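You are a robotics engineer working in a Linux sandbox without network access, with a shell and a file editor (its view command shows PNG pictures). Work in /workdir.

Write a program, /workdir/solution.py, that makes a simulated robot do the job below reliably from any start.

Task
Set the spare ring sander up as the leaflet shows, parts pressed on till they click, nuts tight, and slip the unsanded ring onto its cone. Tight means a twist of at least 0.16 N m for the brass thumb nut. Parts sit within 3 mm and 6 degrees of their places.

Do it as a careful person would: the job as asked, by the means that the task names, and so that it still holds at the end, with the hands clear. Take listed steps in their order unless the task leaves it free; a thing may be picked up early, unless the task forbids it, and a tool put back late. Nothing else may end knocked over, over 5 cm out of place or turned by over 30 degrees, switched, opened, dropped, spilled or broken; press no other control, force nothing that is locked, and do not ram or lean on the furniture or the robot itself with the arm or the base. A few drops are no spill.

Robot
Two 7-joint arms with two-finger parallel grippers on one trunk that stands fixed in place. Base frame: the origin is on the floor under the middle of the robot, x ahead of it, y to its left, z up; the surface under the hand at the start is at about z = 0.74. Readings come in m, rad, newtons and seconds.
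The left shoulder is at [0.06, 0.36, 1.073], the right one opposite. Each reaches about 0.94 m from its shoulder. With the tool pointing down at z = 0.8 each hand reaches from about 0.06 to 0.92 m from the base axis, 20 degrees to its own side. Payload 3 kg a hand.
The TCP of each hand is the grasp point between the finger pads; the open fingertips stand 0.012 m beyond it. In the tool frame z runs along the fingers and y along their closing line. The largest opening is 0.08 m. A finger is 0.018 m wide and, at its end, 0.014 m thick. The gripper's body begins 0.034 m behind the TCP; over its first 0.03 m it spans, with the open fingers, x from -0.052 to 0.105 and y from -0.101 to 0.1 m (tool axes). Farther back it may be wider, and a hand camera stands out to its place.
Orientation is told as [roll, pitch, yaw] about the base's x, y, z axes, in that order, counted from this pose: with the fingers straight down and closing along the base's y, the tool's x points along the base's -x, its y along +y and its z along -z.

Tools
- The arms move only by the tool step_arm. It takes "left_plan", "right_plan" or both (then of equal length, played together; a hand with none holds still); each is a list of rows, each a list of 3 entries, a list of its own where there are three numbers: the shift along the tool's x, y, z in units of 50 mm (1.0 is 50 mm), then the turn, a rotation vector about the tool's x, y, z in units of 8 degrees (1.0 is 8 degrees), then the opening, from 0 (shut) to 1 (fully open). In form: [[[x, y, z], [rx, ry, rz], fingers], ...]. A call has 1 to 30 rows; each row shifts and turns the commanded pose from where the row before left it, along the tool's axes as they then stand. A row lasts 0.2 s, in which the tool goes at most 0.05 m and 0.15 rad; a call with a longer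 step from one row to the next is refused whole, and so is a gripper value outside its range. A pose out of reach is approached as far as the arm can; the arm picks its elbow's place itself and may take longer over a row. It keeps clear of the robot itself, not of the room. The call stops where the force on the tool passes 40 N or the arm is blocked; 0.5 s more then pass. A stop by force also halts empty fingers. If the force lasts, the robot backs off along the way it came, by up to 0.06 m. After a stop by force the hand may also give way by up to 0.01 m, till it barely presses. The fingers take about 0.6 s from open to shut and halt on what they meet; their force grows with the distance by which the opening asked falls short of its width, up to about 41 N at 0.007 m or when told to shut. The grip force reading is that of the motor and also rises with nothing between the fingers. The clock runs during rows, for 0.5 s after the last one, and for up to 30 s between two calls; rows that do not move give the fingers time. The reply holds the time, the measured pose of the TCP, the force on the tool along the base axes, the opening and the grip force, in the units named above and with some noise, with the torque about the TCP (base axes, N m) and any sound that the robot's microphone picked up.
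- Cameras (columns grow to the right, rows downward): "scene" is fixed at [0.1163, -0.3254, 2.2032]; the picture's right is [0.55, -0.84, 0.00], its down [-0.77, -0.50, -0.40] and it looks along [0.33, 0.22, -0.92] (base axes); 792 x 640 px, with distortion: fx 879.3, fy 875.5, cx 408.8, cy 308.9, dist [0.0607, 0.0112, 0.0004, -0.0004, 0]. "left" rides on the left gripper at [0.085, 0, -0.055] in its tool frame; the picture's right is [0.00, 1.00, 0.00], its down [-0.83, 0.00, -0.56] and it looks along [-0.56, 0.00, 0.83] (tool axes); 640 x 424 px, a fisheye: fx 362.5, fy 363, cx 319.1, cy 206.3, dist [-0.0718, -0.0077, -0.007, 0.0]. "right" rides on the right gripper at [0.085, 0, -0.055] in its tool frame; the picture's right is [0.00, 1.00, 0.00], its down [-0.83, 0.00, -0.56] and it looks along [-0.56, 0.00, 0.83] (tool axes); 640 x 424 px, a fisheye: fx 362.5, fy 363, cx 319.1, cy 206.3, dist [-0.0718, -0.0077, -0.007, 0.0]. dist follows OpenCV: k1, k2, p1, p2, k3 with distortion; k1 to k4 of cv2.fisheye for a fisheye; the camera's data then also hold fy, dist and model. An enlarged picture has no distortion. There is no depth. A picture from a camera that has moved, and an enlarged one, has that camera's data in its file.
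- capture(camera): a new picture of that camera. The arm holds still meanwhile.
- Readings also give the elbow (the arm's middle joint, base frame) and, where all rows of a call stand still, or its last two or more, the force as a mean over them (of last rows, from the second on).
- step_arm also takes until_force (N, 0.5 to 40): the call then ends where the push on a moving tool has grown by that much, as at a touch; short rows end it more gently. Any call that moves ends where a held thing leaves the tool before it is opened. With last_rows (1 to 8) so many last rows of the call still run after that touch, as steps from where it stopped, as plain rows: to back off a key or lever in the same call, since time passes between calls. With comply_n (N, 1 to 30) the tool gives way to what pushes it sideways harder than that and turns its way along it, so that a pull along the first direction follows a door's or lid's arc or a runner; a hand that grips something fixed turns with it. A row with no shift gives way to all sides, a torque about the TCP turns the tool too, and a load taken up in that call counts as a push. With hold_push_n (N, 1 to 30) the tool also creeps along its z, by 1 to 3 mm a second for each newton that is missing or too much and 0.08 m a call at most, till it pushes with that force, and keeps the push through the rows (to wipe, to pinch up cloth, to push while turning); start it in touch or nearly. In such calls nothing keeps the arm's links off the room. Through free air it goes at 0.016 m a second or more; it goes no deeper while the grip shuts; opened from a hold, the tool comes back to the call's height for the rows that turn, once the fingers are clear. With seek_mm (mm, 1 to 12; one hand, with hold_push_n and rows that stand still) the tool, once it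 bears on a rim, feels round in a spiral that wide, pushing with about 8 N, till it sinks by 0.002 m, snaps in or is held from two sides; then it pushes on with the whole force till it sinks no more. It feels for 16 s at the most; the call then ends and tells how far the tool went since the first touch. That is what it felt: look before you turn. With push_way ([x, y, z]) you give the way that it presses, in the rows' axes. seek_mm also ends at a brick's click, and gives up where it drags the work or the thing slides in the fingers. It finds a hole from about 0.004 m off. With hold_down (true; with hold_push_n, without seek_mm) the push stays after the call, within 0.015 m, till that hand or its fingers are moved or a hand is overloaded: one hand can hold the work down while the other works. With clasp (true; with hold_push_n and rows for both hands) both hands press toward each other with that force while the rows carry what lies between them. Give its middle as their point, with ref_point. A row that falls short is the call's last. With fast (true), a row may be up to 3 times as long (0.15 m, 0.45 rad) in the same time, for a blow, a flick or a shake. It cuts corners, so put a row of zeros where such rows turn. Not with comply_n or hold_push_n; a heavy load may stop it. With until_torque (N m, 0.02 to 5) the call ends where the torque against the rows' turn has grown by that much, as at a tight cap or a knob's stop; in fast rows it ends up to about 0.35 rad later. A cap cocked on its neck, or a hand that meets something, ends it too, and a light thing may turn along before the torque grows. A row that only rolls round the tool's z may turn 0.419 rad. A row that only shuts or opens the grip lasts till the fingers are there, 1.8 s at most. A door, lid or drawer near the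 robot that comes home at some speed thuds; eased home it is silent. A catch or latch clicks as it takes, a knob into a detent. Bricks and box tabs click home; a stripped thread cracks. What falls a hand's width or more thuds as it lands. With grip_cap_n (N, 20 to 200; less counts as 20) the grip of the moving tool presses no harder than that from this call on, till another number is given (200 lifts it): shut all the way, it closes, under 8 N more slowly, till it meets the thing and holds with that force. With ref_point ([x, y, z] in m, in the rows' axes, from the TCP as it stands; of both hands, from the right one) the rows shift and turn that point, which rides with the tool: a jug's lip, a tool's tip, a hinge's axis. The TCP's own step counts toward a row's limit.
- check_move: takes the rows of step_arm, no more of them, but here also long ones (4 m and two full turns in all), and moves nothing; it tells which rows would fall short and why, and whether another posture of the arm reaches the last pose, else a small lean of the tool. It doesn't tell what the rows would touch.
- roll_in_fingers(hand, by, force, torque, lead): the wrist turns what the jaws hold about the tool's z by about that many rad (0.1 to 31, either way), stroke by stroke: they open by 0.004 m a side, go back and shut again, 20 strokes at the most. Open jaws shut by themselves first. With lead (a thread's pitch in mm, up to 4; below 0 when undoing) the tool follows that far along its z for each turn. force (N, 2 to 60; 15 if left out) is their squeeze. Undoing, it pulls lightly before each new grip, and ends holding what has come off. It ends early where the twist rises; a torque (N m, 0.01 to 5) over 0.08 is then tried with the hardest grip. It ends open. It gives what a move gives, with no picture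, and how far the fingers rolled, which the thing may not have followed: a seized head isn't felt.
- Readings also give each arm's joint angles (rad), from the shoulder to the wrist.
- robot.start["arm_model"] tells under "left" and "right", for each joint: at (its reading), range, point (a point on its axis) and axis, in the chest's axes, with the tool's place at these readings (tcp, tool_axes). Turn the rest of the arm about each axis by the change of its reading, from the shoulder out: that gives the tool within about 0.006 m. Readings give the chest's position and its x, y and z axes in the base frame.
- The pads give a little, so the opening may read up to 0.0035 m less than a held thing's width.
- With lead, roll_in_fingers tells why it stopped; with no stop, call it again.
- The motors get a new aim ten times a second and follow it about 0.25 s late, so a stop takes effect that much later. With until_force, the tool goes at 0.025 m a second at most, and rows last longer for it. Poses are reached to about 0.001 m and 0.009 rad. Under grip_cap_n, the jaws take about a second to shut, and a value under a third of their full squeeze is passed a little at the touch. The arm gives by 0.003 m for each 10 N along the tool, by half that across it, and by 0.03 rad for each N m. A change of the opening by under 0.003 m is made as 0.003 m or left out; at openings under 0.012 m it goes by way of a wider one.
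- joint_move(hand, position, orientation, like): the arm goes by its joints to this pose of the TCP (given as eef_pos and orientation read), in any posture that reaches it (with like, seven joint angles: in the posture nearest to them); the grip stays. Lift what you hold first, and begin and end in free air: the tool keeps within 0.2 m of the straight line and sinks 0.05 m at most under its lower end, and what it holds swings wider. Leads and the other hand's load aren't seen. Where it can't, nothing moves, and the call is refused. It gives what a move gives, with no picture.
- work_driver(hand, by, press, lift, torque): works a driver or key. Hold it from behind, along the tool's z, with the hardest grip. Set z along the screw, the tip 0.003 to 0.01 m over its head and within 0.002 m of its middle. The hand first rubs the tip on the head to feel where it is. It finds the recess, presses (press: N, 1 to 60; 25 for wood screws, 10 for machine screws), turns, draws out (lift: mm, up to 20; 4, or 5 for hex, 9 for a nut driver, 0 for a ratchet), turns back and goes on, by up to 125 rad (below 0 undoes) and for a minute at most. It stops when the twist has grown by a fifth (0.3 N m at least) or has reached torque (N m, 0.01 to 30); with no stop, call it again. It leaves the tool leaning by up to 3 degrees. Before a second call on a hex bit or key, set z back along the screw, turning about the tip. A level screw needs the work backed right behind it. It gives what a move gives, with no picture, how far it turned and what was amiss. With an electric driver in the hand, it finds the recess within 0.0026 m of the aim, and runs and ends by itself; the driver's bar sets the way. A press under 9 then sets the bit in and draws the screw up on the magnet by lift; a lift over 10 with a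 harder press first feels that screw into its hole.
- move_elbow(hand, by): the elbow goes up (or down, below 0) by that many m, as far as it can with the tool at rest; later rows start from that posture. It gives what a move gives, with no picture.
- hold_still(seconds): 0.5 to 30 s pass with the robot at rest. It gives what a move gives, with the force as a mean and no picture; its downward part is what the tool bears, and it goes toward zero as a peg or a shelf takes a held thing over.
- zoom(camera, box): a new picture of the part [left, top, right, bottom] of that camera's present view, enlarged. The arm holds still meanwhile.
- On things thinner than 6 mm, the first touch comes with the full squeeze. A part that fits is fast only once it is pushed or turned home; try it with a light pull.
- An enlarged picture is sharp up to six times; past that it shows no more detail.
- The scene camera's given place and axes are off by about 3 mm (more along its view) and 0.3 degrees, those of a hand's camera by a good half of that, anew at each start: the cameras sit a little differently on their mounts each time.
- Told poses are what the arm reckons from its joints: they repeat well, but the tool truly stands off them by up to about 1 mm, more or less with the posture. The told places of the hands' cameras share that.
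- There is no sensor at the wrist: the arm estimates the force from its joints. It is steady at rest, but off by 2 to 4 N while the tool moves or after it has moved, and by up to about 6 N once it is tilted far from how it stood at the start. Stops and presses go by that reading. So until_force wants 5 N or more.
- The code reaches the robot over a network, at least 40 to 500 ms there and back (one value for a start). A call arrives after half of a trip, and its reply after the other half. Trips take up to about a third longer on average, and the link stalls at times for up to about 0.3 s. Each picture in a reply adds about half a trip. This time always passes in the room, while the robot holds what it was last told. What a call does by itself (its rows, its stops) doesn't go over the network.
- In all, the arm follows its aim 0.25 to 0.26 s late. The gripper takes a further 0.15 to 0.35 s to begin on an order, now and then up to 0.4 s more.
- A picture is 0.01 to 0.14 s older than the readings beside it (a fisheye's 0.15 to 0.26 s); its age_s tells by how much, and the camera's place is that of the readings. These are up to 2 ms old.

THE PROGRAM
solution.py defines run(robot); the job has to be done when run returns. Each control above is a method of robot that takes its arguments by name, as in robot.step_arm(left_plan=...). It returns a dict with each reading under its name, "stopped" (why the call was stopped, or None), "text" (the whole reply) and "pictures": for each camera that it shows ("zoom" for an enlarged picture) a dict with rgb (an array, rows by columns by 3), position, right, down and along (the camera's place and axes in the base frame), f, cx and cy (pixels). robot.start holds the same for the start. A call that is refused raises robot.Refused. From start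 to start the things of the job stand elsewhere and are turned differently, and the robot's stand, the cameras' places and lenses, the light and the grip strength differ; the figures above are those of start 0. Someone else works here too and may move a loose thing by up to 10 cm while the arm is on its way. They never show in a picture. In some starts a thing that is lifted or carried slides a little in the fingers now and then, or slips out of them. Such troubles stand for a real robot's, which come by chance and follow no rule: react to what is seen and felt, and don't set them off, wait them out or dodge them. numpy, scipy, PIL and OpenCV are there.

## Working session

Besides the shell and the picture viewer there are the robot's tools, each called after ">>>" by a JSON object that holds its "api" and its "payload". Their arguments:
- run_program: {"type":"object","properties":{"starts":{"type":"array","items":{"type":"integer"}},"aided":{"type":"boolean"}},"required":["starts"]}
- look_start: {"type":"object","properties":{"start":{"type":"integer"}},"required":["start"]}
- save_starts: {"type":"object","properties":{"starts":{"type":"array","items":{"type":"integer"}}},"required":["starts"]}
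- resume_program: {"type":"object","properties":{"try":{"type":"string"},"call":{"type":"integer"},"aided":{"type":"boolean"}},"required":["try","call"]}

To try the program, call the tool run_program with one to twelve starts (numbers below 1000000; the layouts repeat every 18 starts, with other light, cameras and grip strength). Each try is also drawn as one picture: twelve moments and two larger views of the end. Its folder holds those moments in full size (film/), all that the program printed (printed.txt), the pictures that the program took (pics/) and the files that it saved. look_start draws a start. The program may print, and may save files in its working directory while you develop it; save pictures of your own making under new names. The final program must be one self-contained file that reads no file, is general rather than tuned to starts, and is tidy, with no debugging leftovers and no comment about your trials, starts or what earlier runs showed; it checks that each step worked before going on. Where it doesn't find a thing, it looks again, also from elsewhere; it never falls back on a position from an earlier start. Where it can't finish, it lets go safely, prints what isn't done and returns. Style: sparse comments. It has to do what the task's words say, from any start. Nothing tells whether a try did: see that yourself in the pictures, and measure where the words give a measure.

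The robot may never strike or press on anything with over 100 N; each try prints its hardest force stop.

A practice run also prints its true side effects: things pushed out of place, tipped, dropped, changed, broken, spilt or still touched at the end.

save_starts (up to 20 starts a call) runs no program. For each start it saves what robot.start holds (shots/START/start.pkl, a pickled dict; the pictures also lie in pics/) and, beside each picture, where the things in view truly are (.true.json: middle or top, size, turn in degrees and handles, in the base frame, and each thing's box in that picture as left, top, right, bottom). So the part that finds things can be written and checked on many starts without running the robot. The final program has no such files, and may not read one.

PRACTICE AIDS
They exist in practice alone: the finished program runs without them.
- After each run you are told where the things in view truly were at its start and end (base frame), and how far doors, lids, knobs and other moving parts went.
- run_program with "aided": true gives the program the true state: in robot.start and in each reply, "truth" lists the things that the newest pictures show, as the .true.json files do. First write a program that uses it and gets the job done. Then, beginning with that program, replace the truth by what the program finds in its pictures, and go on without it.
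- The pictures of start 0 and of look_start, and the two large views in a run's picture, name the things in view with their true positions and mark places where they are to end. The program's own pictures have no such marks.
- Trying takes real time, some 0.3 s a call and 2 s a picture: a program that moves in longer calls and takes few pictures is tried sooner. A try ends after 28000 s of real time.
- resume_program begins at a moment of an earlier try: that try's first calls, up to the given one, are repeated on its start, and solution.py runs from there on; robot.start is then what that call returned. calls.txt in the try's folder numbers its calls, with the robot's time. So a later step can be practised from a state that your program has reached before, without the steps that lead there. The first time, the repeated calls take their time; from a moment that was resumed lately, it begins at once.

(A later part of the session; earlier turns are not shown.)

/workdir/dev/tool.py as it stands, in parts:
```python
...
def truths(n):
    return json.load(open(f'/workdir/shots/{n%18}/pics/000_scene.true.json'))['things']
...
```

```bash
cd /workdir && cat src/e_plan.py
```

```text
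# ---------------------------------------------------------------- planning

class Part:
    def __init__(self, seat):
        self.seat, self.kind = seat, seat.kind
        self.frame = self.hint = None
        self.placed = self.fast = self.done = False

    def points(self):
        return apply(self.frame, self.kind.points)


class Bench:
    """What stands where, and the ways through it."""

    def __init__(self):
        self.motor, self.leaflets = pose((0, 0, 0.74)), None
        self.parts = [Part(seat) for seat in SEATS]

    @property
    def level(self):
        return self.motor[2, 3]

    def solids(self, but=None, fixed=(*MOTOR, *RACK, *KEEP_OFF)):
        if self.leaflets is None:
            return []
        parts = [(part.kind.shapes, part.frame) for part in self.parts if part.frame is not None and part is not but]
        return [(fixed, self.motor), *((LEAFLET, frame) for frame in self.leaflets), *parts]

    def room(self, points, radii, solids, within=0.02):
        nearest = np.minimum(points[..., 2] - self.level, within)
        for shapes, frame in solids:
            nearest = np.minimum(nearest, distance(shapes, frame, points, within))
        return (nearest - radii).min(-1)

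    def clearance(self, arm, hands, gap, solids):
        """The room that hand and arm keep at each pose, beyond what they need."""
        wrist, elbow, _ = posture(arm.side, hands)
        links = np.stack([hands[:, :3, 3] - hands[:, :3, 2] * back for back in (0.2, 0.25)]
                         + [wrist + (elbow - wrist) * share for share in (0, 0.2, 0.4, 0.6)], 1)
        return np.minimum(self.room(apply(hands, hand_points(gap)), HAND_ROOM, solids),
                          self.room(links, 0.068, solids, 0.085))

    def route(self, arm, goal):
        """Poses that take the hand and its load to `goal` by the lowest free way."""
        solids, start = self.solids(), arm.pose
        gap = arm.opening if arm.load else max(arm.gap, arm.opening)

        def clearance(hands):
            room = self.clearance(arm, hands, gap, solids)
            if arm.load:
                room = np.minimum(room, self.room(apply(hands @ inverse(arm.grip), arm.load.kind.points), 2 * MM, solids))
            return room

        def above(end, height, draw):
            home = unit((np.array([0.06, 0.36 * arm.side, 0]) - end[:3, 3]) * (1, 1, 0))
            return shifted(end, Z * max(0, height - end[2, 3]) + home * draw)

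        ends = np.array([start, goal])
        end_room, end_reach = clearance(ends), posture(arm.side, ends)[2].min()
        vias = [[]] + [[above(start, height, draws[0]), above(goal, height, draws[1])]
                       for draws in ((0, 0), (0.06, 0), (0, 0.06), (0.1, 0.1), (0.22, 0.22))
                       for height in self.level + np.array([0.08, 0.13, 0.19, 0.26, 0.32, 0.4])]
        for wanted, via in itertools.product((10 * MM, 4 * MM, MM), vias):
            for long_way in (False, True):
                corners = [start, *via, goal]
                legs = [(*pair, long_way and k == len(via) // 2) for k, pair in enumerate(zip(corners, corners[1:]))]
                hands = np.vstack([glide(*leg, stride=0.015) for leg in legs])
                if posture(arm.side, hands)[2].min() < min(0, end_reach - 0.05):
                    continue
                away = length(hands[:, None, :3, 3] - ends[:, :3, 3], axis=-1)
                needed = np.minimum(wanted, (end_room + 0.15 * away).min(1) - MM)
                if all((clearance(hands[k::4]) >= needed[k::4]).all() for k in (2, 0, 1, 3) if k < len(hands)):
                    moves = [glide(*leg) for leg in legs if sum(apart(*leg[:2])) > 1e-4]
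                    return [hand for move in moves for hand in (*move, move[-1])] or [goal]
        raise Trouble('no free way for the hand')

    def viewpoint(self, arm, points, but=None, axes=None, unlike=None, span=None):
        """The cost and pose of a good view of the points, with the hand in `axes` if given; `unlike` is an eye
        to keep away from."""
        middle = points.mean(0)
        span = span or max(0.14, 2.5 * length(points - middle, axis=1).max())
        points = points[::len(points) // 40 + 1]
        if axes is None:
            aims = [(0, 0, 1)]
            axes = [leaning(yaw * DEG, tilt * DEG) for yaw in range(0, 360, 30) for tilt in (-20, 0, 17, 34, 50)]
        else:
            aims, axes = [(u, v, 1) for u in (0, -0.35, 0.35) for v in (0, -0.2, -0.36, 0.2)], [axes]
        options = [(pose(middle - each @ apply(CAMERA, unit(np.array([aim])) * span * far)[0], each),
                    2 * (far - 1) + 0.5 * length(aim[:2])) for each in axes for aim in aims for far in (1, 1.3, 1.7)]
        hands, costs = (np.array(each) for each in zip(*options))
        eyes = (hands @ CAMERA)[:, :3, 3]
        costs += 2 * (1 - unit(eyes - middle)[:, 2]) + 2 * length(hands[:, :3, 3] - arm.pose[:3, 3], axis=1)
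        costs += 0.3 * length(turn_of(arm.pose[:3, :3].T @ hands[:, :3, :3]), axis=1)
        if unlike is not None:
            costs += 10 * np.maximum(0, 0.5 - length(swing(unit(eyes - middle), unit(unlike - middle)), axis=1))
        costs[(posture(arm.side, hands)[2] < 0.2) | (hands[:, 2, 3] < self.level + 0.07)] = np.inf
        best = np.inf, None
        for k in np.argsort(costs):
            if costs[k] >= best[0]:
                break
            if self.clearance(arm, hands[k:k + 1], FULL_GAP, self.solids())[0] > 10 * MM:
                hiders = self.solids(but) + hand_solids(hands[k], FULL_GAP)
                cost = costs[k] + 6 * (1 - in_view(points, eyes[k], hiders, 0).mean())
                best = min(best, (cost, hands[k]), key=lambda each: each[0])
        return best

    def stance(self, arms, hands, gap, part, stroke):
        """The first arm and pose from which the hand can come in along `stroke` and touch the part alone."""
        for hand, arm in itertools.product(hands, arms):
            ends = shifted(hand, np.array([0 * stroke, -stroke]))
            if posture(arm.side, ends)[2].min() > 0.3 and self.clearance(arm, ends, gap, self.solids(part)).min() > 0:
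                return arm, ends
        raise Trouble('the hand cannot get at it')

    def free_spots(self, part, near):
        """Places on the bench with room round them, those on the way between the points `near` first."""
        grid = np.array([(x, y, 0) for x in np.arange(-0.34, 0.1, 0.03) for y in np.arange(-0.46, 0.47, 0.03)])
        grid = apply(self.motor, grid)
        size = length(part.kind.points, axis=1).max()
        room = np.min([distance(shapes, frame, grid + Z * height, 0.2) for shapes, frame in self.solids(part)
                       for height in (0.005, 0.088)], axis=0) - size
        costs = sum(length((grid - point)[:, :2], axis=1) for point in near) - 4 * np.minimum(room, 0.09)
        costs += 3 * np.maximum(0, grid[:, 0] - 0.7) + 3 * np.maximum(0, 0.42 - grid[:, 0])
        spots = []
        for k in np.argsort(costs):
            if room[k] > 0.03 and all(length(grid[k] - spot) > 0.1 for spot in spots):
                spots.append(grid[k])
        return spots[:8]


class Choices:
    """What each grip costs an arm with the part at each of `frames`; clashes are looked for only when needed."""

    def __init__(self, bench, arm, part, frames, seated=False, extra=0.0, held=False):
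        self.bench, self.arm, self.part, self.frames, self.seated = bench, arm, part, frames, seated
        kind = part.kind
        self.grips, self.widths = (arm.grip[None], [arm.width]) if held else (kind.grips, kind.widths)
        lean = np.arccos(np.clip(-frames[:, 2, :3] @ self.grips[:, :3, 2].T, -1, 1))
        self.costs = np.full(lean.shape, np.inf)
        rows, columns = np.nonzero(lean < 64 * DEG)
        hands = frames[rows] @ self.grips[columns]
        low = np.minimum((hands[:, 2] @ HAND_CORNERS.T).min(1) - 5 * MM, (hands[:, 2] @ PAD_CORNERS.T).min(1) - MM)
        reach = posture(arm.side, hands)[2]
        costs = 1.5 * lean[rows, columns] ** 2 + 3 * np.maximum(0, 0.6 - reach) + (0 if held else kind.costs[columns] / 2)
        self.costs[rows, columns] = np.where((low > bench.level) & (reach > 0.15), costs, np.inf)
        self.costs += np.reshape(extra, (-1, 1))
        self.best, self.exits = self.costs.min(0), {}

    def confirm(self, grip):
        """Whether the grip's best frame is known to be free; if not, it is looked into."""
        row = self.costs[:, grip].argmin()
        if (row, grip) in self.exits:
            return True
        room, self.exits[row, grip] = self.way_out(self.frames[row], self.grips[grip], self.widths[grip])
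        self.costs[row, grip] += max(0, 1 - room / (3 * MM)) ** 2 if room > 0 else np.inf
        self.best[grip] = self.costs[:, grip].min()
        return False

    def way_out(self, frame, grip, width):
        """The room left at the grip and on the best way from it, and the poses of that way."""
        bench, arm, kind, seat = self.bench, self.arm, self.part.kind, self.part.seat
        hand, others = frame @ grip, bench.solids(self.part)
        everything = [*others, (kind.shapes, frame)]
        if bench.room(apply(hand, hand_points(width + SPARE)), HAND_ROOM, everything, 6 * MM) <= 0:
            return 0, None
        entry = np.linspace(0, seat.depth + 14 * MM, 6) if self.seated else np.zeros(1)
        hands = shifted(hand, entry[:, None] * (bench.motor[:3, :3] @ seat.way))
        room = bench.clearance(arm, hands, width, others).min() * (posture(arm.side, hands)[2].min() > 0.1)
        back = -hand[:3, 2]
        for out in (Z, back, unit(back * (1, 1, 0) + 0.2 * Z)) if room > 0 else ():
            hands = shifted(hand, np.r_[[0 * Z], Z * 0.01 + np.linspace(0, 0.05, 5)[:, None] * out])
            free = min(room, bench.clearance(arm, hands, width + SPARE, everything).min())
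            if free > 0 and posture(arm.side, hands)[2].min() > 0 and (
                    self.seated or bench.room(apply(hands[1:] @ inverse(grip), kind.points), MM, others).min() > 0):
                return free, hands[[0, 1, -1]]
        return 0, None

    def forbid(self, frame):
        self.costs[(self.frames[:, :3, :3] * frame[:3, :3]).sum((1, 2)) > 2.8] = np.inf
        self.best = self.costs.min(0)

    def chosen(self, grip):
        row = self.costs[:, grip].argmin()
        return self.frames[row], self.exits[row, grip]


class Move:
    """One carry: the arm, its grip, the way out from the part, the part's next frame and the way out from that."""

    def __init__(self, cost, take, put, grip):
        self.cost, self.arm, self.seated, self.width = cost, put.arm, put.seated, put.widths[grip]
        self.grip, self.source = put.grips[grip], take.chosen(grip)[1]
        self.frame, self.target = put.chosen(grip)


def pair_up(take, put, limit=np.inf):
    """The cheapest carry between two sets of choices, or None."""
    while True:
        costs = take.best + put.best
        grip = costs.argmin()
        if costs[grip] >= limit:
            return None
        if take.confirm(grip) and put.confirm(grip):
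            return Move(costs[grip], take, put, grip)


def best_of(takes, puts, limit=12):
    best = None
    for take, put in zip(takes, puts):
        best = pair_up(take, put, best.cost if best else limit) or best
    return best


def plan(bench, arms, part):
    """The next carry for a part: to its seat if one grip serves both ends, else to a better place on the bench."""
    kind = part.kind
    goals = bench.motor @ part.seat.frame @ kind.twins
    extra = np.zeros(len(goals))
    if kind.reverse is not None:
        goals, extra = np.r_[goals, goals @ pose(axes=turn(kind.reverse))], np.r_[extra, extra + 3]
    fits = [Choices(bench, arm, part, goals, True, extra + 0.5 * k) for k, arm in enumerate(arms)]

    def grabs(frame):
        return [Choices(bench, arm, part, kind.lying(frame, bench.level) @ kind.twins) for arm in arms]

    def lay(takes, rest, spots, leads_on):
        for place in spots:
            frames, costs = kind.set_down(rest, place)
            puts = [Choices(bench, arm, part, frames, extra=costs + 0.5 * k) for k, arm in enumerate(arms)]
            for _ in range(5):
                move = best_of(takes, puts)
                if not move or leads_on(move.frame):
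                    break
                for put in puts:
                    put.forbid(move.frame)
                move = None
            if move:
                return move
        return None

    takes = [Choices(bench, arm, part, part.frame @ kind.twins) for arm in arms]
    move = best_of(takes, fits)
    if not move:
        spots, handiest = bench.free_spots(part, [part.frame[:3, 3], goals[0, :3, 3]]), kind.rests[0]
        move = lay(takes, handiest, spots, lambda frame: best_of(grabs(frame), fits, 3))
        for rest in kind.rests[1:]:
            move = move or lay(takes, rest, spots, lambda frame: lay(grabs(frame), handiest, spots[:3], lambda _: True))
    if not move:
        raise Trouble('no grip will do')
    return move
```

```bash
cd /workdir && cat src/f_job.py src/z_dev.py
```

```text
# ---------------------------------------------------------------- the job

# Places to look at more closely, in the motor's frame.
STATIONS = [(0.1, 0.15), (0.1, 0.4), (-0.1, 0.4), (-0.3, 0.25), (-0.3, -0.05), (-0.3, -0.35), (-0.05, -0.5),
            (-0.05, -0.22), (0.16, -0.05), (-0.08, 0.15)]
SEEN = 0.4


class Job:
    def __init__(self, robot):
        self.robot, self.bench = robot, Bench()
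        self.arms = [Arm(robot, 'right'), Arm(robot, 'left')]  # the one at work comes first
        self.overview, self.sites = [], []

    def park(self, arm):
        arm.move(self.bench.route(arm, pose((0.33, 0.56 * arm.side, 1.12), DOWN)))

    def go(self, arm, goal):
        if arm is not self.arms[0]:
            self.park(self.arms[0])
            self.arms.reverse()
        arm.move(self.bench.route(arm, goal), rest=1)

    def view(self, points, arms=None, **options):
        """Brings a camera to where it sees the points well; gives its arm."""
        views = [(*self.bench.viewpoint(arm, points, **options), arm) for arm in arms or self.arms]
        _, hand, arm = min(views, key=lambda each: each[0] + (each[2] is not self.arms[0]))
        if hand is None:
            raise Trouble('there is no place to see it from')
        arm.gap = FULL_GAP
        self.go(arm, hand)
        return arm

    # ------------------------------------------------------------ finding

    def survey(self):
        bench, (right, left) = self.bench, self.arms
        for x in (0.58, 0.5, 0.66):
            for arm, y in ((left, 0.36), (left, 0), (right, -0.36)):
                self.go(arm, pose((x, y, 1.22), leaning(0, 25 * DEG)) @ pose(-CAMERA[:3, 3]))
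                if arm.eye is CAMERA:
                    arm.calibrate()
                self.overview.append(arm.capture())
            if self.find_motor():
                break
        else:
            raise Trouble('the sander was not found')
        for part in bench.parts:
            if part.seat.pocket is not None:
                part.frame = bench.motor @ part.seat.pocket
        self.find_leaflet()
        arm = self.arms[0] if bench.motor[1, 3] < 0.03 else left
        bench.motor = self.site(arm, TOP, None)
        for part in bench.parts:
            if part.seat.pocket is not None:
                part.frame = bench.motor @ part.seat.pocket
        for part in sorted(bench.parts, key=lambda each: each.kind is not PAN):
            if part.frame is None:
                self.find(part)
        self.overview = []

    def find_motor(self):
        views = [(picture, picture.likeness(GREEN), picture.uncovered([])) for picture in self.overview]
        places = spot(views, np.array((0.065, 0.085)), (0.45, -0.5, 0.85), (0.95, 0.5, 0.85), [0], 5 * MM)
        for (_, place, _), yaw in itertools.product(places[:2], (0, 10, -10, 22, -22, 35, -35)):
            frame = pose((*place[:2], self.bench.level), turn(Z * yaw * DEG))
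            frame, _ = locate(self.overview, MOTOR, frame, (15, 15, 1, 0, 0, 4), step=4 * MM)
            frame, share = locate(self.overview, MOTOR, frame, (4, 4, 1, 0, 0, 1.5), step=3 * MM)
            if share > 0.45:
                self.bench.motor, self.bench.leaflets = frame, []
                return True
        return False

    def find_leaflet(self):
        bench = self.bench
        solids, middle = bench.solids(fixed=MOTOR), bench.motor[:3, 3]
        views = [(picture, picture.likeness(WHITE), picture.uncovered(solids)) for picture in self.overview]
        for _, place, yaw in spot(views, np.array((0.012, 0.21)), middle + (0.03, -0.7, 0), middle + (0.2, 0.2, 0),
                                  np.arange(-12, 13, 3) * DEG)[:1]:
            frame = pose(place - 12 * MM * X, turn(Z * yaw))
            for sigma in ((6, 40, 0, 0, 0, 2), (3, 8, 0, 0, 0, 1)):
                frame, _ = locate(self.overview, LEAFLET_RIM, frame, sigma, hiders=solids, step=8 * MM)
            bench.leaflets.append(frame)

    def site(self, arm, shapes, axes):
        """The motor's frame as this arm finds it from those shapes, with its hand turned much as in `axes`."""
        bench = self.bench
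        for known, known_axes, frame in self.sites:
            if known == (arm, shapes) and length(turn_of(known_axes.T @ axes)) < 35 * DEG:
                return frame
        points = apply(bench.motor, skin([shape for shape in shapes if shape is not HUBS], 6 * MM))
        rest = [shape for shape in MOTOR if shape not in shapes]
        pictures, eye = [], None
        for _ in range(2):
            try:
                self.view(points, [arm], axes=axes, unlike=eye)
            except Trouble:
                self.view(points, [arm], unlike=eye)
            pictures.append(arm.zoom(points, 12 * MM))
            eye = pictures[-1].frame[:3, 3]
        frame, share = locate(pictures, shapes, bench.motor, (2.5, 2.5, 1.5, 0, 0, 0.3),
                              hiders=bench.solids(fixed=rest), step=MM)
        frame = frame if share > SEEN else bench.motor
        if axes is not None:
            self.sites.append(((arm, shapes), axes, frame))
        return frame

    def candidates(self, part, pictures, low, high):
        """Frames in which the part may lie between two corners, as (score, frame), best first."""
        kind, level = part.kind, self.bench.level
        solids = self.bench.solids(part, MOTOR)
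        views = [(picture, picture.likeness(kind.colour), picture.uncovered(solids)) for picture in pictures]
        found = []
        for rest in kind.rests:
            points = apply(kind.standing(rest, 0 * Z), kind.points)
            height = level + 0.7 * points[:, 2].max()
            found += [(score, kind.standing(turn(Z * yaw) @ rest, np.r_[place[:2], level])) for score, place, yaw in spot(
                views, np.abs(points[:, :2]).max(0), (*low[:2], height), (*high[:2], height), np.arange(0, 180, 15) * DEG)]
        return sorted(found, key=lambda each: -each[0])

    def identify(self, part, place, within):
        """Looks closely for the part round a place; gives whether it is there."""
        kind, bench = part.kind, self.bench
        size = length(kind.points, axis=1).max()
        around = np.r_[place[:2], bench.level + 0.015] + np.vstack(circle((0, 0, 0), max(size, within / 2)))
        arm = self.view(around, but=part, span=max(0.2, 2 * within + size))
        found = self.candidates(part, [arm.capture()], place - within, place + within)
        log('local', [(score, frame[:2, 3] / MM) for score, frame in found[:3]])  #DEV
        if not found:
            return False
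        starts = [frame for _, frame in found if apart(frame, found[0][1])[0] < 0.015 + size / 2]
        if kind in (TAPER, CONE):
            starts += [pose(frame[:3, 3], turn(Z * np.pi) @ frame[:3, :3]) for frame in starts]
        picture = arm.zoom(apply(starts[0], kind.points), 15 * MM)
        fits = [locate([picture], kind.shapes, frame, (2 + size / MM / 8,) * 2 + (0.7, 0, 0, 8), hiders=bench.solids(part))
                for frame in starts]
        frame, share = max(fits, key=lambda each: each[1])
        if share > SEEN + 0.1:
            part.frame = label_upright(picture, frame) if kind is CAPACITOR else frame
        return part.frame is not None

    def find(self, part):
        motor, hint, tried = self.bench.motor, part.hint, []
        log('== find', part.kind.name)  #DEV
        part.hint = None
        if hint is not None and self.identify(part, hint, 0.13):
            return
        for station in [None, *STATIONS]:
            if station:
                points = apply(motor, np.vstack(circle((*station, 0.01), 0.06)))
                self.overview.append(self.view(points, but=part, span=0.3).capture())
            found = self.candidates(part, self.overview, motor[:3, 3] - (0.42, 0.62, 0), motor[:3, 3] + (0.26, 0.53, 0))
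            log('spots', station, [(score, frame[:2, 3] / MM) for score, frame in found[:3]])  #DEV
            for score, frame in found:
                if score > 0.3 and all(length(frame[:2, 3] - place) > 0.04 for place in tried):
                    tried.append(frame[:2, 3])
                    if self.identify(part, frame[:3, 3], 0.04):
                        return
        raise Trouble('it was not found')

    def lose(self, part, why):
        part.hint, part.frame, part.placed = part.frame[:3, 3], None, False
        raise Trouble(why)

    # ------------------------------------------------------------ handling

    def take(self, part, move):
        """Grips and lifts the part; gives False if it lies too differently for this move."""
        arm, kind = move.arm, part.kind
        arm.gap = move.width + SPARE
        self.go(arm, move.source[-1])
        picture = arm.zoom(part.points(), 10 * MM)
        frame, share = locate([picture], kind.shapes, part.frame, (3, 3, 0.7, 0, 0, 3), hiders=self.bench.solids(part))
        if share < SEEN:
            self.lose(part, 'it is not where it was')
        frame = label_upright(picture, frame) if kind is CAPACITOR else frame
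        shift, angle = apart(frame, part.frame)
        grip, above, hover = frame @ inverse(part.frame) @ move.source
        part.frame = frame
        if shift > 5 * MM or angle > 6 * DEG:
            return False
        arm.move([above], 0.03, rest=1)
        trouble = 'the fingers met something' if arm.approach(grip, 10, 3 * MM) > 1.5 * MM else None
        if not trouble:
            arm.settle(grip)
            arm.set_gap(0, grip_cap_n=kind.squeeze)
            log('gripped', arm.opening / MM, 'for', move.width / MM)  #DEV
            if -3.5 * MM < arm.opening - move.width < 1.5 * MM:
                arm.load, arm.width, arm.grip, part.frame = part, move.width, move.grip, None
            else:
                trouble = 'the fingers did not close on it'
                arm.set_gap(move.width + SPARE)
        arm.move([above, hover], 0.02)
        if trouble:
            raise Trouble(trouble)
        return True

    def check_grip(self, arm):
        """Measures how the load sits in the fingers."""
        kind, frame = arm.load.kind, arm.pose @ inverse(arm.grip)
        picture = arm.zoom(apply(frame, kind.points))
        for wide in (1, 3):
            found, share = locate([picture], kind.shapes, frame, (2 * wide, 0.2, 2 * wide, 1, 3 * wide, 1),
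                                  picture.hand @ pose(Z * 6 * MM), self.bench.solids(), MM)
            if share > SEEN:
                arm.grip = inverse(found) @ picture.hand
                return True
        return False

    def let_go(self, arm, move):
        part, arm.load = arm.load, None
        part.frame = arm.pose @ inverse(arm.grip)
        arm.set_gap(arm.width + SPARE)
        arm.move(shifted(arm.pose, (move.target[1:] - move.target[0])[:, :3, 3]), 0.02, rest=1)

    def set_down(self, arm, move):
        part = arm.load
        self.go(arm, move.target[-1])
        self.check_grip(arm)
        arm.move([shifted(move.frame @ arm.grip, Z * 10 * MM)], 0.03, rest=1)
        arm.approach(shifted(move.frame @ arm.grip, -Z * 0.7 * MM), 6)
        self.let_go(arm, move)
        part.frame = part.kind.lying(part.frame, self.bench.level)

    def put_away(self, arm):
        """Lays down whatever the hand holds."""
        part, bench = arm.load, self.bench
        for place, rest in itertools.product(bench.free_spots(part, [arm.pose[:3, 3]]), part.kind.rests):
            frames, costs = part.kind.set_down(rest, place)
            put = Choices(bench, arm, part, frames, extra=costs, held=True)
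            move = pair_up(put, put)
            if move:
                return self.set_down(arm, move)
        raise Trouble('there is no place to lay it down')

    def insert(self, arm, move, site):
        part, seat, clicks = arm.load, arm.load.seat, arm.clicks
        frame, way = site @ inverse(self.bench.motor) @ move.frame, site[:3, :3] @ seat.way
        ready = way * (seat.depth + 14 * MM)

        def short():
            return (arm.pose - frame @ arm.grip)[:3, 3] @ way

        self.go(arm, shifted(frame @ arm.grip, ready + site[:3, :3] @ seat.aside))
        for _ in range(3):
            if not self.check_grip(arm):
                raise Trouble('it is not seen in the fingers')
            home = frame @ arm.grip
            arm.move([shifted(home, ready)], 0.02)
            arm.settle(shifted(home, way * (seat.depth + 5 * MM)))
            arm.approach(shifted(home, -way * 1.5 * MM), 8)
            if short() > 3.5 * MM:
                arm.feel(-way)
                log('felt', short() / MM, (arm.pose - home)[:3, 3] / MM)  #DEV
            if self.check_grip(arm) and short() < 3.5 * MM:
                break
            arm.move([shifted(arm.pose, ready - way * short())], 4 * MM, rest=1)
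        else:
            raise Trouble('it does not go on')
        log('in', short() / MM, 'clicks', arm.clicks - clicks)  #DEV
        if seat.clicks and arm.clicks == clicks:
            arm.approach(shifted(arm.pose, -way * (short() + 4 * MM)), min(18, part.kind.squeeze / 2), 0.8 * MM)
        part.placed, part.fast = True, arm.clicks > clicks
        self.let_go(arm, move)

    def carry(self, part):
        move = plan(self.bench, self.arms, part)
        arm = move.arm
        log('== carry', part.kind.name, arm.name, describe(move.source[0]), '>', describe(move.target[0]), move.seated, move.cost)  #DEV
        site = move.seated and self.site(arm, part.seat.site, move.target[0, :3, :3])
        if self.take(part, move):
            self.insert(arm, move, site) if move.seated else self.set_down(arm, move)

    # ------------------------------------------------------------ making fast

    def proud(self, part):
        """How far the part stands out of its seat."""
        arm, seat = self.arms[0], part.seat
        for look in range(3):
            if look:
                arm = self.view(part.points(), but=part, unlike=(arm.pose @ CAMERA)[:3, 3])
            frame, share = locate([arm.zoom(part.points())], part.kind.shapes, part.frame, (0.7, 0.7, 2.5, 1, 1, 1),
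                                  part.frame, self.bench.solids(part), MM)
            if share > SEEN:
                part.frame = frame
                return (inverse(self.bench.motor) @ frame - seat.frame)[:3, 3] @ seat.way
        return self.lose(part, 'it is not on its seat')

    def press(self, part):
        """Presses on the part's back with the fingers until it clicks or, if it has no click, stops."""
        seat, bench = part.seat, self.bench
        way, gap = bench.motor[:3, :3] @ seat.way, seat.fork * MM
        back = part.frame[:3, 3] + way * part.kind.points[:, 2].max()
        corners = np.array([(x, 7 * MM * (part.kind in (TAPER, CONE)), z) for x in (-9 * MM, 9 * MM) for z in (-2 * MM, 12 * MM)])
        hands = []
        for lean in sorted(itertools.product((0, 7, -7, 15, -15, 28, -28), repeat=2), key=length):
            for yaw in range(0, 360, 90):
                axes = bench.motor[:3, :3] @ turn(np.r_[lean, 0] * DEG) @ leaning(yaw * DEG, 0)
                ahead = corners @ axes.T @ -way
                if abs(axes[:, 1] @ way) < 0.08:
                    hands.append(pose(back - axes @ corners[ahead > ahead.max() - MM].mean(0), axes))
        arm, (touch, ready) = bench.stance(self.arms, hands, gap, part, -way * 12 * MM)
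        log('== press', arm.name, describe(touch))  #DEV
        arm.gap, clicks = gap, arm.clicks
        self.go(arm, ready)
        arm.settle(shifted(touch, way * 4 * MM))
        for force in (20, 30, 38) if seat.clicks else (8,):
            arm.approach(shifted(touch, -way * (4 + 0.35 * force) * MM), force, 0.8 * MM)
            if arm.clicks > clicks:
                part.fast = True
                break
            arm.follow([shifted(touch, way * 2 * MM)], 4 * MM, rest=2)
        arm.move([ready, shifted(ready, Z * 0.04)], 0.01, rest=1)

    def tighten(self, part):
        """Runs the nut down its stud until it is tight."""
        bench = self.bench
        middle = np.r_[part.frame[:2, 3], bench.level + 222 * MM]
        for lean, arm in itertools.product(range(0, 14, 2), self.arms):
            out = unit((middle - (0.06, 0.36 * arm.side, 0)) * (1, 1, 0))
            hand = pose(middle, turn(np.cross(out, Z) * lean * DEG) @ leaning(np.arctan2(out[1], out[0]) - arm.side * 45 * DEG, 0))
            if posture(arm.side, shifted(hand, Z * 0.025))[2] > 0.25:
                break
        else:
            raise Trouble('the hand cannot get at it')
        log('== tighten', arm.name, lean)  #DEV
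        arm.gap = 22.7 * MM + SPARE
        self.go(arm, shifted(hand, Z * 0.025))
        for _ in range(5):
            arm.approach(hand, 8, 4 * MM)
            arm.settle(hand)
            stopped = arm.read(self.robot.roll_in_fingers(hand=arm.name, by=16, torque=0.3, lead=1))
            log('rolled', stopped, (arm.pose - hand)[:3, 3] / MM)  #DEV
            arm.set_gap(22.7 * MM + SPARE)
            if stopped:
                part.fast = 'torque' in stopped
                break
        arm.move([shifted(arm.pose, Z * 0.025)], 0.01, rest=1)
        part.frame[2, 3] = bench.level + 214 * MM

    def secure(self, part):
        """Checks the part on its seat and makes it fast; gives whether it is done."""
        seat, proud = part.seat, self.proud(part)
        log('proud', proud / MM, 'fast', part.fast)  #DEV
        if part.kind is NUT:
            if part.fast and proud < -4 * MM:
                return True
            self.tighten(part)
        elif proud < 2 * MM and (part.fast or not seat.clicks):
            return True
        elif seat.fork is None:
            part.placed = False
        else:
            self.press(part)
        return False

    def mount(self, part):
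        for _ in range(12):
            try:
                if self.arms[0].load:
                    self.put_away(self.arms[0])
                if part.frame is None:
                    self.find(part)
                if not part.placed:
                    self.carry(part)
                if part.placed and self.secure(part):
                    part.done = True
                    return
            except Trouble as trouble:
                log('TROUBLE', part.kind.name, trouble)  #DEV
                if hopeless(part, trouble): break  #DEV
                print(f'{part.kind.name}: {trouble}')
            except Exception:  #DEV
                log('CRASH', traceback.format_exc()); print('CRASH')  #DEV
                if hopeless(part, ''): break  #DEV
        if not KEEP_ON:  #DEV
            raise Trouble(f'the {part.kind.name} could not be fitted')

    def finish(self):
        for arm in self.arms:
            if arm.load:
                self.put_away(arm)
            self.park(arm)


def run(robot):
    job = Job(robot)
    try:
        job.survey()
        for part in job.bench.parts:
            if skipped(part): continue  #DEV
            job.mount(part)
    except (Trouble, robot.Refused) as trouble:
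        print('Stopped:', trouble)
    try:
        job.finish()
    except (Trouble, robot.Refused) as trouble:
        print('Could not clear the hands:', trouble)
    left = [part.kind.name for part in job.bench.parts if not part.done]
    print('Not done: ' + ', '.join(left) if left else 'The sander is set up and the ring is on its cone.')


import os, time, traceback  #DEV
KEEP_ON, SKIP, T0, STATE = True, (), time.time(), dict(t=0, truth=[], pic=0)  #DEV
NAMES = dict(zip((CAPACITOR, COVER, NUT, FLANGE, DRUM, FELT, COLLAR, PAN, TAPER, CONE, CLAMP, RING), ('black capacitor', 'capacitor cover', 'brass thumb nut', 'steel flange', 'emery drum', 'hard felt wheel', 'black locking collar', 'blue dust pan', 'steel taper', 'sandpaper cone', 'brass clamp ring', 'unsanded ring')))  #DEV
def text(x):  #DEV
    if isinstance(x, (list, tuple, np.ndarray)): return '[' + ' '.join(text(e) for e in x) + ']'  #DEV
    return (f'{x:.2f}' if abs(x) < 10 else f'{x:.1f}') if isinstance(x, (float, np.floating)) else str(x)  #DEV
def log(*words, to='log.txt'):  #DEV
    if STATE['t']: open(to, 'a').write(f"{STATE['t']:.0f} " + ' '.join(text(w) for w in words) + '\n')  #DEV
def describe(h):  #DEV
    lean = swing(-Z, h[:3, 2]); yaw = turn_of(turn(-lean) @ h[:3, :3] @ DOWN)[2]; t = h[:3, :3].T @ lean  #DEV
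    return f'{yaw/DEG:.0f}/{t[1]/DEG:.0f}' + (f'/{t[0]/DEG:.0f}' if abs(t[0]) > .02 else '')  #DEV
def trace(arm, reply):  #DEV
    STATE['t'], STATE['truth'] = reply['time_s'], reply.get('truth', STATE['truth'])  #DEV
    STATE['pic'] += STATE['t'] > 0  #DEV
    extra = [l for l in reply['text'].splitlines() if not l.startswith(('left_', 'right_', 'chest', 'time_s', 'stops so far', 'truth')) and 'until_force' not in l]  #DEV
    log(STATE['pic'], arm.name[0], arm.pose[:3, 3] / MM, describe(arm.pose), 'F', arm.force, 'op', arm.opening / MM, 'q', reply[arm.name + '_joint angles'], 'room', posture(arm.side, arm.pose)[2], 'elbow', (posture(arm.side, arm.pose)[1] - reply[arm.name + '_elbow']) / MM, 'W', round(time.time() - T0), extra, to='calls.log')  #DEV
    if any('heard' in l for l in extra): log('HEARD', [l for l in extra if 'heard' in l])  #DEV
    if reply.get('stopped') and 'as much as was asked' not in reply['stopped']: log('STOPPED', reply['stopped'][:150])  #DEV
def trace_picture(arm, reply, picture):  #DEV
    STATE['truth'] = reply.get('truth', []); STATE['pic'] += 1; picture.number = STATE['pic']  #DEV
    log(STATE['pic'], 'picture', to='calls.log')  #DEV
def audit(pictures, shapes, frame, six, share, sigma):  #DEV
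    if not STATE['t']: return  #DEV
    kind = next((k for k in NAMES if k.shapes is shapes), None)  #DEV
    name = kind.name if kind else next(k for k, v in globals().items() if v is shapes)  #DEV
    true = [np.array(t['centre']) - frame[:3, 3] for t in STATE['truth'] if kind and t['name'] == NAMES[kind]]  #DEV
    numbers = [p.number for p in pictures]  #DEV
    log('fit', name, numbers, 'share', share, 'moved', six[:3] / MM, six[3:] / DEG, *(('true-est', min(true, key=length) / MM) if true else ('at', frame[:3, 3] / MM, turn_of(frame)[2] / DEG)))  #DEV
    import json; open('fits.jsonl', 'a').write(json.dumps(dict(name=name, pics=numbers, share=share, sigma=list(map(float, sigma)), frame=frame.tolist(), cams=[p.frame.tolist() for p in pictures], hiders=[[f.tolist() for _, f in p.hiders] for p in pictures], true=(min(true, key=length) + frame[:3, 3]).tolist() if true else None)) + '\n')  #DEV
def hopeless(part, trouble):  #DEV
    part.troubles = getattr(part, 'troubles', 0) + 1  #DEV
    return KEEP_ON and ('no grip' in str(trouble) or 'not found' in str(trouble) or part.troubles >= 3)  #DEV
def skipped(part):  #DEV
    return part.kind.name in SKIP  #DEV
```

```bash
cd /workdir && cat dev/tool.py dev/show.py dev/build.py dev/t18.py; ls dev runs
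```

```text
import sys, json, glob, os, time, pickle
import numpy as np, cv2
np.set_printoptions(precision=2, suppress=True, linewidth=170)
def build(parts='abcdefghz'):
    return ''.join(open(f).read() for f in sorted(glob.glob('/workdir/src/?_*.py')) if os.path.basename(f)[0] in parts)
open('/workdir/dev/sol.py','w').write(build())
sys.path.insert(0,'/workdir/dev')
from sol import *
def load(path, eye=None):
    if '*' in path: path=sorted(glob.glob(path))[0][:-4]
    d=json.load(open(path+'.json')); d['rgb']=cv2.imread(path+'.png')[:,:,::-1].copy()
    p=Picture(d); p.name=path.split('/')[-1]
    if eye is not None: p.frame=p.told@nudge(np.array(eye))
    return p
def draw(p, solids, im=None, col=(0,255,0), step=0.0008, hide=True):
    im=np.clip(p.rgb,0,255).astype(np.uint8).copy() if im is None else im
    for sh,T in solids:
        pts,_=Sight(p,sh,None,[s for s in solids if s[0] is not sh] if hide else [],step).edges(T,p.frame)
        for u in p.pixels(apply(T,pts)): im[int(round(u[1])),int(round(u[0]))]=col
    return im
def sheet(ims, cols, out='/tmp/m.png', scale=1):
    ims=[cv2.resize(i,None,fx=scale,fy=scale,interpolation=cv2.INTER_AREA) if scale!=1 else i for i in ims]
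    h=max(i.shape[0] for i in ims)+3; w=max(i.shape[1] for i in ims)+3
    W=np.zeros((h*((len(ims)+cols-1)//cols),w*cols,3),np.uint8)
    for k,i in enumerate(ims): W[k//cols*h:k//cols*h+i.shape[0],k%cols*w:k%cols*w+i.shape[1]]=i
    cv2.imwrite(out,W[:,:,::-1])
def crop(p,im,c,r,size=480):
    u=p.pixels(np.array([c]))[0]; k=r*p.focal[0]/length(c-p.frame[:3,3])
    M=np.array([[size/2/k,0,size/2-u[0]*size/2/k],[0,size/2/k,size/2-u[1]*size/2/k]])
    return cv2.warpAffine(im,M,(size,size),flags=cv2.INTER_LINEAR)
EYE4=[0.0005,-0.0023,0.0007,0.0047,-0.0014,-0.0005]
def p4(n): return load(f'/workdir/runs/004_start0/pics/{n:03d}_zoom', EYE4 if n<56 else None)
def refine(make, dims, dsig, groups, iters=8, slacks=(0.6,0.4,0.3,0.2,0.15,0.12,0.1,0.1), step=1e-3):
    """groups: list of dict(sigma, sights=lambda dims->[Sight]); shared dims"""
    dims=np.array(dims,float); d0=dims.copy(); dsig=np.array(dsig,float); nd=len(dims)
    for g in groups:
        g['sigma']=np.array(g['sigma'],float)
        if 'x' not in g: g['x'],g['q']=fit(g['sights'](dims),g['sigma'])
    for it in range(iters):
        sl=slacks[min(it,len(slacks)-1)]*MM
        n=nd+sum(len(g['x']) for g in groups); H=np.zeros((n,n)); b=np.zeros(n); o=nd; res=[]
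        for g in groups:
            m=len(g['x']); idx=np.r_[np.arange(nd),o+np.arange(m)]
            pert=[g['sights'](dims+1e-4*np.eye(nd)[k]) if dsig[k]>0 else None for k in range(nd)]
            for j,s in enumerate(g['sights'](dims)):
                J,off,st,px=s.measure(g['x'],g['sigma']*0.01)
                if len(J)==0: continue
                fr,cam=s.place(g['x']); eye=(inverse(fr)@cam)[:3,3]
                def E(shapes):
                    f=[sh.edges(eye,s.step) for sh in shapes if sh.seen]
                    return [np.vstack(e) for e in zip(*f)]
                P,Tn=E(s.shapes); pr=lambda P: s.picture.project(apply(inverse(cam)@fr,P))
                at=pr(P[s.keep]); al=unit(pr((P+1e-4*Tn)[s.keep])-at); ac=al[:,::-1]*(1,-1)
                Jd=np.zeros((len(J),nd))
                for k in range(nd):
                    if pert[k] is None: continue
                    P2=E(pert[k][j].shapes)[0]
                    if len(P2)==len(P): Jd[:,k]=np.clip(((pr(P2[s.keep])-at)*ac).sum(1)*px/1e-4,-0.004,0.004)
                sk=np.maximum(sl,px)[:,None]
                tr=st/(1+(off/sk)**2)**2; pick=tr.argmax(1); r=off[np.arange(len(J)),pick]; w=tr.max(1)/(0.3*MM)**2
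                A=np.c_[Jd,J]; H[np.ix_(idx,idx)]+=A.T*w@A; b[idx]+=A.T@(w*r); res.append((st*(np.abs(off)<np.maximum(0.2*MM,1.2*px)[:,None])).max(1))
            o+=m
        sg=np.maximum(np.r_[dsig,np.concatenate([g['sigma'] for g in groups])],1e-9); cur=np.r_[dims-d0,np.concatenate([g['x'] for g in groups])]
        d=np.linalg.solve(H+np.diag(sg**-2.),b-cur/sg**2); dims=dims+d[:nd]; o=nd
        for g in groups: g['x']=g['x']+d[o:o+len(g['x'])]; o+=len(g['x'])
    print('dims',np.round(dims,2).tolist(),'met',np.concatenate(res).mean().round(3))
    return dims
def solid_groups(make, items, sigma, hiders=()):
    gs=[]
    for ps,T in items:
        def sights(d,ps=ps,T=T):
            ab=pose(T[:3,3]); rest=inverse(ab)@T
            return [Sight(p,make(d),(lambda x,p=p:(ab@nudge(x)@rest,p.frame)),hiders,1e-3) for p in ps]
        gs.append(dict(sigma=np.array(sigma)*np.repeat([MM,DEG],3),sights=sights,ps=ps))
    return gs
def show_groups(gs,dims,size=400,k=1.1,r=None,c=None):
    ims=[]
    for g in gs:
        for s in g['sights'](dims):
            T,cam=s.place(g['x']); p=s.picture; old=p.frame; p.frame=cam
            im=np.clip(p.rgb,0,255).astype(np.uint8).copy(); s.step=0.0006
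            for u in p.pixels(apply(T,s.edges(T,cam)[0])): im[int(round(u[1])),int(round(u[0]))]=(0,255,0)
            ims.append(im if size is None else crop(p,im,T[:3,3] if c is None else apply(T,np.array([c]))[0],r or s.shapes[0].size*k,size)); p.frame=old
    return ims
def survey(n):
    d=f'/workdir/runs/010_start{n}/pics/'
    return [load(f[:-4]) for s in ('left','right') for f in sorted(glob.glob(d+f'*_{s}.png'))[1:3]]
def truths(n):
    return json.load(open(f'/workdir/shots/{n%18}/pics/000_scene.true.json'))['things']
FS=[(.737,.05),(.737,-.25),(.787,.1),(.787,-.05),(.787,-.05),(.737,0),(.787,.05),(.737,.05),(.787,.05),(.737,.05),(.787,0),(.787,.1),(.787,0),(.737,-.05),(.737,0),(.737,0),(.737,-.05),(.737,-.05)]
def Fof(n): return pose((*FS[n%18],.74))
def rectify(p,F,z,xr=(-.45,.35),yr=(-.7,.9),res=.002):
    xs=np.arange(xr[1],xr[0],-res); ys=np.arange(yr[1],yr[0],-res)
    G=np.stack(np.broadcast_arrays(xs[:,None]+F[0,3],ys[None]+F[1,3],z),-1)
    u=p.pixels(G.reshape(-1,3)).reshape(*G.shape[:2],2); im=p.colours(u); im[~p.holds(u)]=0
    im=im.clip(0,255).astype(np.uint8)
    for k,x in enumerate(xs):
        if abs(x/.1-round(x/.1))<res/.21: im[k,::6]=(255,255,0) if abs(x)<.01 else (0,255,255)
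    for k,y in enumerate(ys):
        if abs(y/.1-round(y/.1))<res/.21: im[::6,k]=(255,255,0) if abs(y)<.01 else (0,255,255)
    return im
"""show.py run pic[:k] ... -> overlay of logged fits"""
from tool import *
import sol
def fits(run): return [json.loads(l) for l in open(f'/workdir/runs/{run}/fits.jsonl')]
def shapes_of(name): return next((k.shapes for k in NAMES if k.name==name),None) or getattr(sol,name)
def picture(run,f,j=0):
    n=f['pics'][j]; path=pic_path(run,n)
    p=load(path); p.frame=np.array(f['cams'][j]); p.hand=p.told@inverse(CAMERA); h=[np.array(x) for x in f['hiders'][j]]
    p.hiders=[(s,T) for (s,_),T in zip(hand_solids(np.eye(4),0),h)]; p.number=n
    return p
def pic_path(run,n):
    nums=[int(l.split()[1]) for l in open(f'/workdir/runs/{run}/calls.log') if l.split()[2:3]==['picture']]
    files=sorted(glob.glob(f'/workdir/runs/{run}/pics/*.png'),key=lambda f:int(os.path.basename(f).split('_')[0]))[3:]
    return files[nums.index(n)][:-4]
if __name__=='__main__':
    ims=[]; size=int(os.environ.get('S',640))
    for a in sys.argv[1:]:
        if '_start' in a: run=a; F=fits(run); continue
        n,*k=a.split(':'); fs=[f for f in F if int(n) in f['pics']]; f=fs[int(k[0])] if k else max(fs,key=lambda f:f['share'])
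        p=picture(run,f,f['pics'].index(int(n))); im=draw(p,[(shapes_of(f['name']),np.array(f['frame']))],step=float(os.environ.get('STEP',.0008)))
        if size!=640: im=cv2.resize(im,(size,size*im.shape[0]//im.shape[1]),interpolation=cv2.INTER_AREA)
        ims.append(im)
    sheet(ims,int(os.environ.get('C',2)))
"""build.py [final] [NAME=value ...] -> solution.py"""
import glob, sys, re
s=''.join(open(f).read() for f in sorted(glob.glob('/workdir/src/?_*.py')))
if 'final' in sys.argv:
    out=[]; lines=s.split('\n')
    for k,l in enumerate(lines):
        if l.endswith('#DEV'): continue
        if k and lines[k-1].endswith(':  #DEV') and lines[k-1].lstrip().startswith('if not KEEP_ON'): l=l[4:]
        out.append(l)
    s='\n'.join(out).rstrip('\n')+'\n'
else:
    s+=''.join(a+'\n' for a in sys.argv[1:] if '=' in a)
compile(s,'solution.py','exec'); open('/workdir/solution.py','w').write(s); print(len(s.split('\n')),'lines')
from show import *
EL=np.array([1.0,-2.56,-1.35,4.5,-1.5,2.0])*1e-3; ER=np.array([.6,1.3,-1.0,.5,-1.1,2.2])*1e-3
def pics4():
    out=[]
    for run in ('003_start0','004_start0'):
        for f in sorted(glob.glob(f'/workdir/runs/{run}/pics/*zoom.png')):
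            n=int(os.path.basename(f)[:3]); d=json.load(open(f[:-4]+'.json'))
            out.append((run,n,f[:-4],d))
    return out
if __name__=='__main__':
    F=Fof(0); tg={s.kind.name+str(k):(F@s.pocket)[:3,3] for k,s in enumerate(SEATS) if s.pocket is not None}
    tg.update(top=F[:3,3]+(0,0,.17),shaft=F[:3,3]+(0,.15,.088),stub=F[:3,3]+(0,-.11,.088),br=F[:3,3]+(0,-.195,0))
    for run,n,path,d in pics4():
        p=load(path); s=[]
        for k,c in tg.items():
            u=p.pixels(c[None])[0]
            if p.holds(u,60): s.append(f'{k}@{length(c-p.frame[:3,3])*1000:.0f}')
        print(run[:3],n,d.get('camera'),round(d['f']),s)
dev:
build.py
e1.py
e2.py
e3.py
e4.py
e5.py
e6.py
e7.py
e8.py
lib0.py
meas.py
mock.py
mont.py
pp.sh
show.py
sol.py
t1.py
t10.py
t11.py
t12.py
t13.py
t14.py
t15.py
t16.py
t17.py
t18.py
t2.py
t3.py
t4.py
t5.py
t6.py
t7.py
t8.py
t9.py
tool.py

runs:
002_start15
003_start0
004_start0
005_start0
006_start0
007_start15
007_start5
007_start7
008_start11
008_start5
008_start7
009_start11
009_start5
009_start7
010_start18
010_start19
010_start20
010_start21
010_start22
010_start23
010_start24
010_start25
010_start26
010_start27
010_start28
010_start29
011_start0
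011_start10
011_start7
```

```bash
cd /workdir/dev && python3 -c "
from tool import *
for t in truths(0): print(t)
" | cut -c1-260; cat t17.py; python3 t18.py | head -70
```

```text
{'name': 'blue dust pan', 'centre': [0.694, -0.442, 0.758], 'size': [0.14, 0.11, 0.036], 'yaw': -9.0, 'tilt': 0, 'foot_top_z': [0.74, 0.776], 'box': [602, 368, 705, 469]}
{'name': 'unsanded ring', 'centre': [0.562, -0.33, 0.759], 'size': [0.022, 0.022, 0.012], 'yaw': 90.0, 'tilt': 90, 'foot_top_z': [0.748, 0.77], 'box': [551, 439, 563, 454]}
{'name': 'steel flange', 'centre': [0.562, 0.17, 0.765], 'size': [0.033, 0.033, 0.01], 'yaw': -90.0, 'tilt': 90, 'foot_top_z': [0.748, 0.781], 'box': [306, 287, 321, 305]}
{'name': 'emery drum', 'centre': [0.562, 0.355, 0.774], 'size': [0.053, 0.053, 0.02], 'yaw': -90.0, 'tilt': 90, 'foot_top_z': [0.748, 0.801], 'box': [216, 227, 244, 258]}
{'name': 'hard felt wheel', 'centre': [0.562, 0.23, 0.772], 'size': [0.047, 0.047, 0.014], 'yaw': -90.0, 'tilt': 90, 'foot_top_z': [0.748, 0.795], 'box': [275, 264, 297, 291]}
{'name': 'steel flange', 'centre': [0.562, 0.295, 0.765], 'size': [0.033, 0.033, 0.01], 'yaw': -90.0, 'tilt': 90, 'foot_top_z': [0.748, 0.781], 'box': [249, 252, 265, 271]}
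{'name': 'capacitor cover', 'centre': [0.794, 0.223, 0.761], 'size': [0.108, 0.047, 0.042], 'yaw': 61.0, 'tilt': 0, 'foot_top_z': [0.74, 0.782], 'box': [340, 160, 384, 220]}
{'name': 'steel taper', 'centre': [0.562, -0.027, 0.76], 'size': [0.023, 0.023, 0.135], 'yaw': -118.0, 'tilt': 90, 'foot_top_z': [0.748, 0.771], 'box': [370, 328, 421, 365]}
{'name': 'sandpaper cone', 'centre': [0.562, -0.18, 0.761], 'size': [0.027, 0.027, 0.11], 'yaw': 90.0, 'tilt': 90, 'foot_top_z': [0.748, 0.775], 'box': [453, 375, 509, 418]}
{'name': 'brass clamp ring', 'centre': [0.562, -0.275, 0.762], 'size': [0.028, 0.028, 0.009], 'yaw': -180.0, 'tilt': 90, 'foot_top_z': [0.748, 0.776], 'box': [521, 420, 535, 437]}
{'name': 'black locking collar', 'centre': [0.562, 0.105, 0.761], 'size': [0.026, 0.026, 0.014], 'yaw': 0.0, 'tilt': 90, 'foot_top_z': [0.748, 0.774], 'box': [336, 306, 351, 323]}
{'name': 'black capacitor', 'centre': [0.82, 0.389, 0.753], 'size': [0.04, 0.026, 0.032], 'yaw': -22.0, 'tilt': 90, 'foot_top_z': [0.74, 0.766]}
{'name': 'brass thumb nut', 'centre': [0.723, 0.422, 0.748], 'size': [0.023, 0.023, 0.016], 'yaw': 116.0, 'tilt': 0, 'foot_top_z': [0.74, 0.756]}
{'name': 'brass thumb nut', 'centre': [0.367, 0.169, 0.748], 'size': [0.023, 0.023, 0.016], 'yaw': 14.0, 'tilt': 0, 'foot_top_z': [0.74, 0.756], 'box': [241, 377, 256, 392]}
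from show import *
for run in ('011_start0','011_start7','011_start10'):
  F=fits(run); seen=set()
  for f in sorted(F,key=lambda f:-f['share']):
    if f['true'] and f['pics'][0] not in seen:
        seen.add(f['pics'][0])
        p=picture(run,f); T0=np.array(f['frame']); sh=shapes_of(f['name']); T0[:3,3]=f['true']
        inhand=f['sigma'][1]==.2
        T,q=locate([p],sh,T0,(3,3,3,1,1,1),None,[],MM)
        ray=T[:3,3]-p.frame[:3,3]; e=f['true']-T[:3,3]; d=e@unit(ray)
        if q>.6: print(run[-2:],f['name'][-8:],f['pics'],'H' if inhand else ' ',round(q,2),'dist',round(length(ray)*1000),'further by %.1f (%.1f%%)'%(d*1000,d/length(ray)*100),'lat',((e-d*unit(ray))*1000).round(1))
003 4 None 611 ['top@230', 'stub@322', 'br@431']
003 8 None 629 ['shaft@231', 'br@538']
004 3 None 1017 ['top@195']
004 6 None 1017 ['top@198']
004 8 None 1017 ['top@193', 'stub@326', 'br@448']
004 11 None 1017 ['top@198', 'shaft@358']
004 13 None 1595 ['top@197']
004 16 None 1595 ['shaft@222']
004 18 None 1595 ['shaft@199', 'br@552']
004 21 None 1595 ['emery drum5@183']
004 23 None 2151 ['flange4@191']
004 25 None 1595 ['felt wheel6@185']
004 28 None 2151 ['flange7@190']
004 30 None 2151 ['locking collar8@193']
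004 33 None 1017 ['flange4@201', 'emery drum5@194']
004 35 None 1017 ['felt wheel6@197', 'flange7@203']
004 37 None 2151 ['locking collar8@203']
004 40 None 2151 ['flange4@190']
004 42 None 2151 ['locking collar8@194']
004 46 None 2151 []
004 49 None 1595 []
004 51 None 2388 []
004 54 None 1312 []
004 58 None 2151 ['stub@275']
004 60 None 2151 ['stub@228']
004 63 None 713 ['br@301']
004 65 None 899 ['steel taper10@201']
004 68 None 899 ['sandpaper cone11@199']
004 70 None 1595 ['clamp ring12@199', 'unsanded ring13@203']
004 73 None 2151 ['clamp ring12@189']
004 75 None 2151 ['unsanded ring13@191']
004 79 None 2151 []
004 81 None 838 ['sandpaper cone11@335', 'clamp ring12@385', 'unsanded ring13@424']
```

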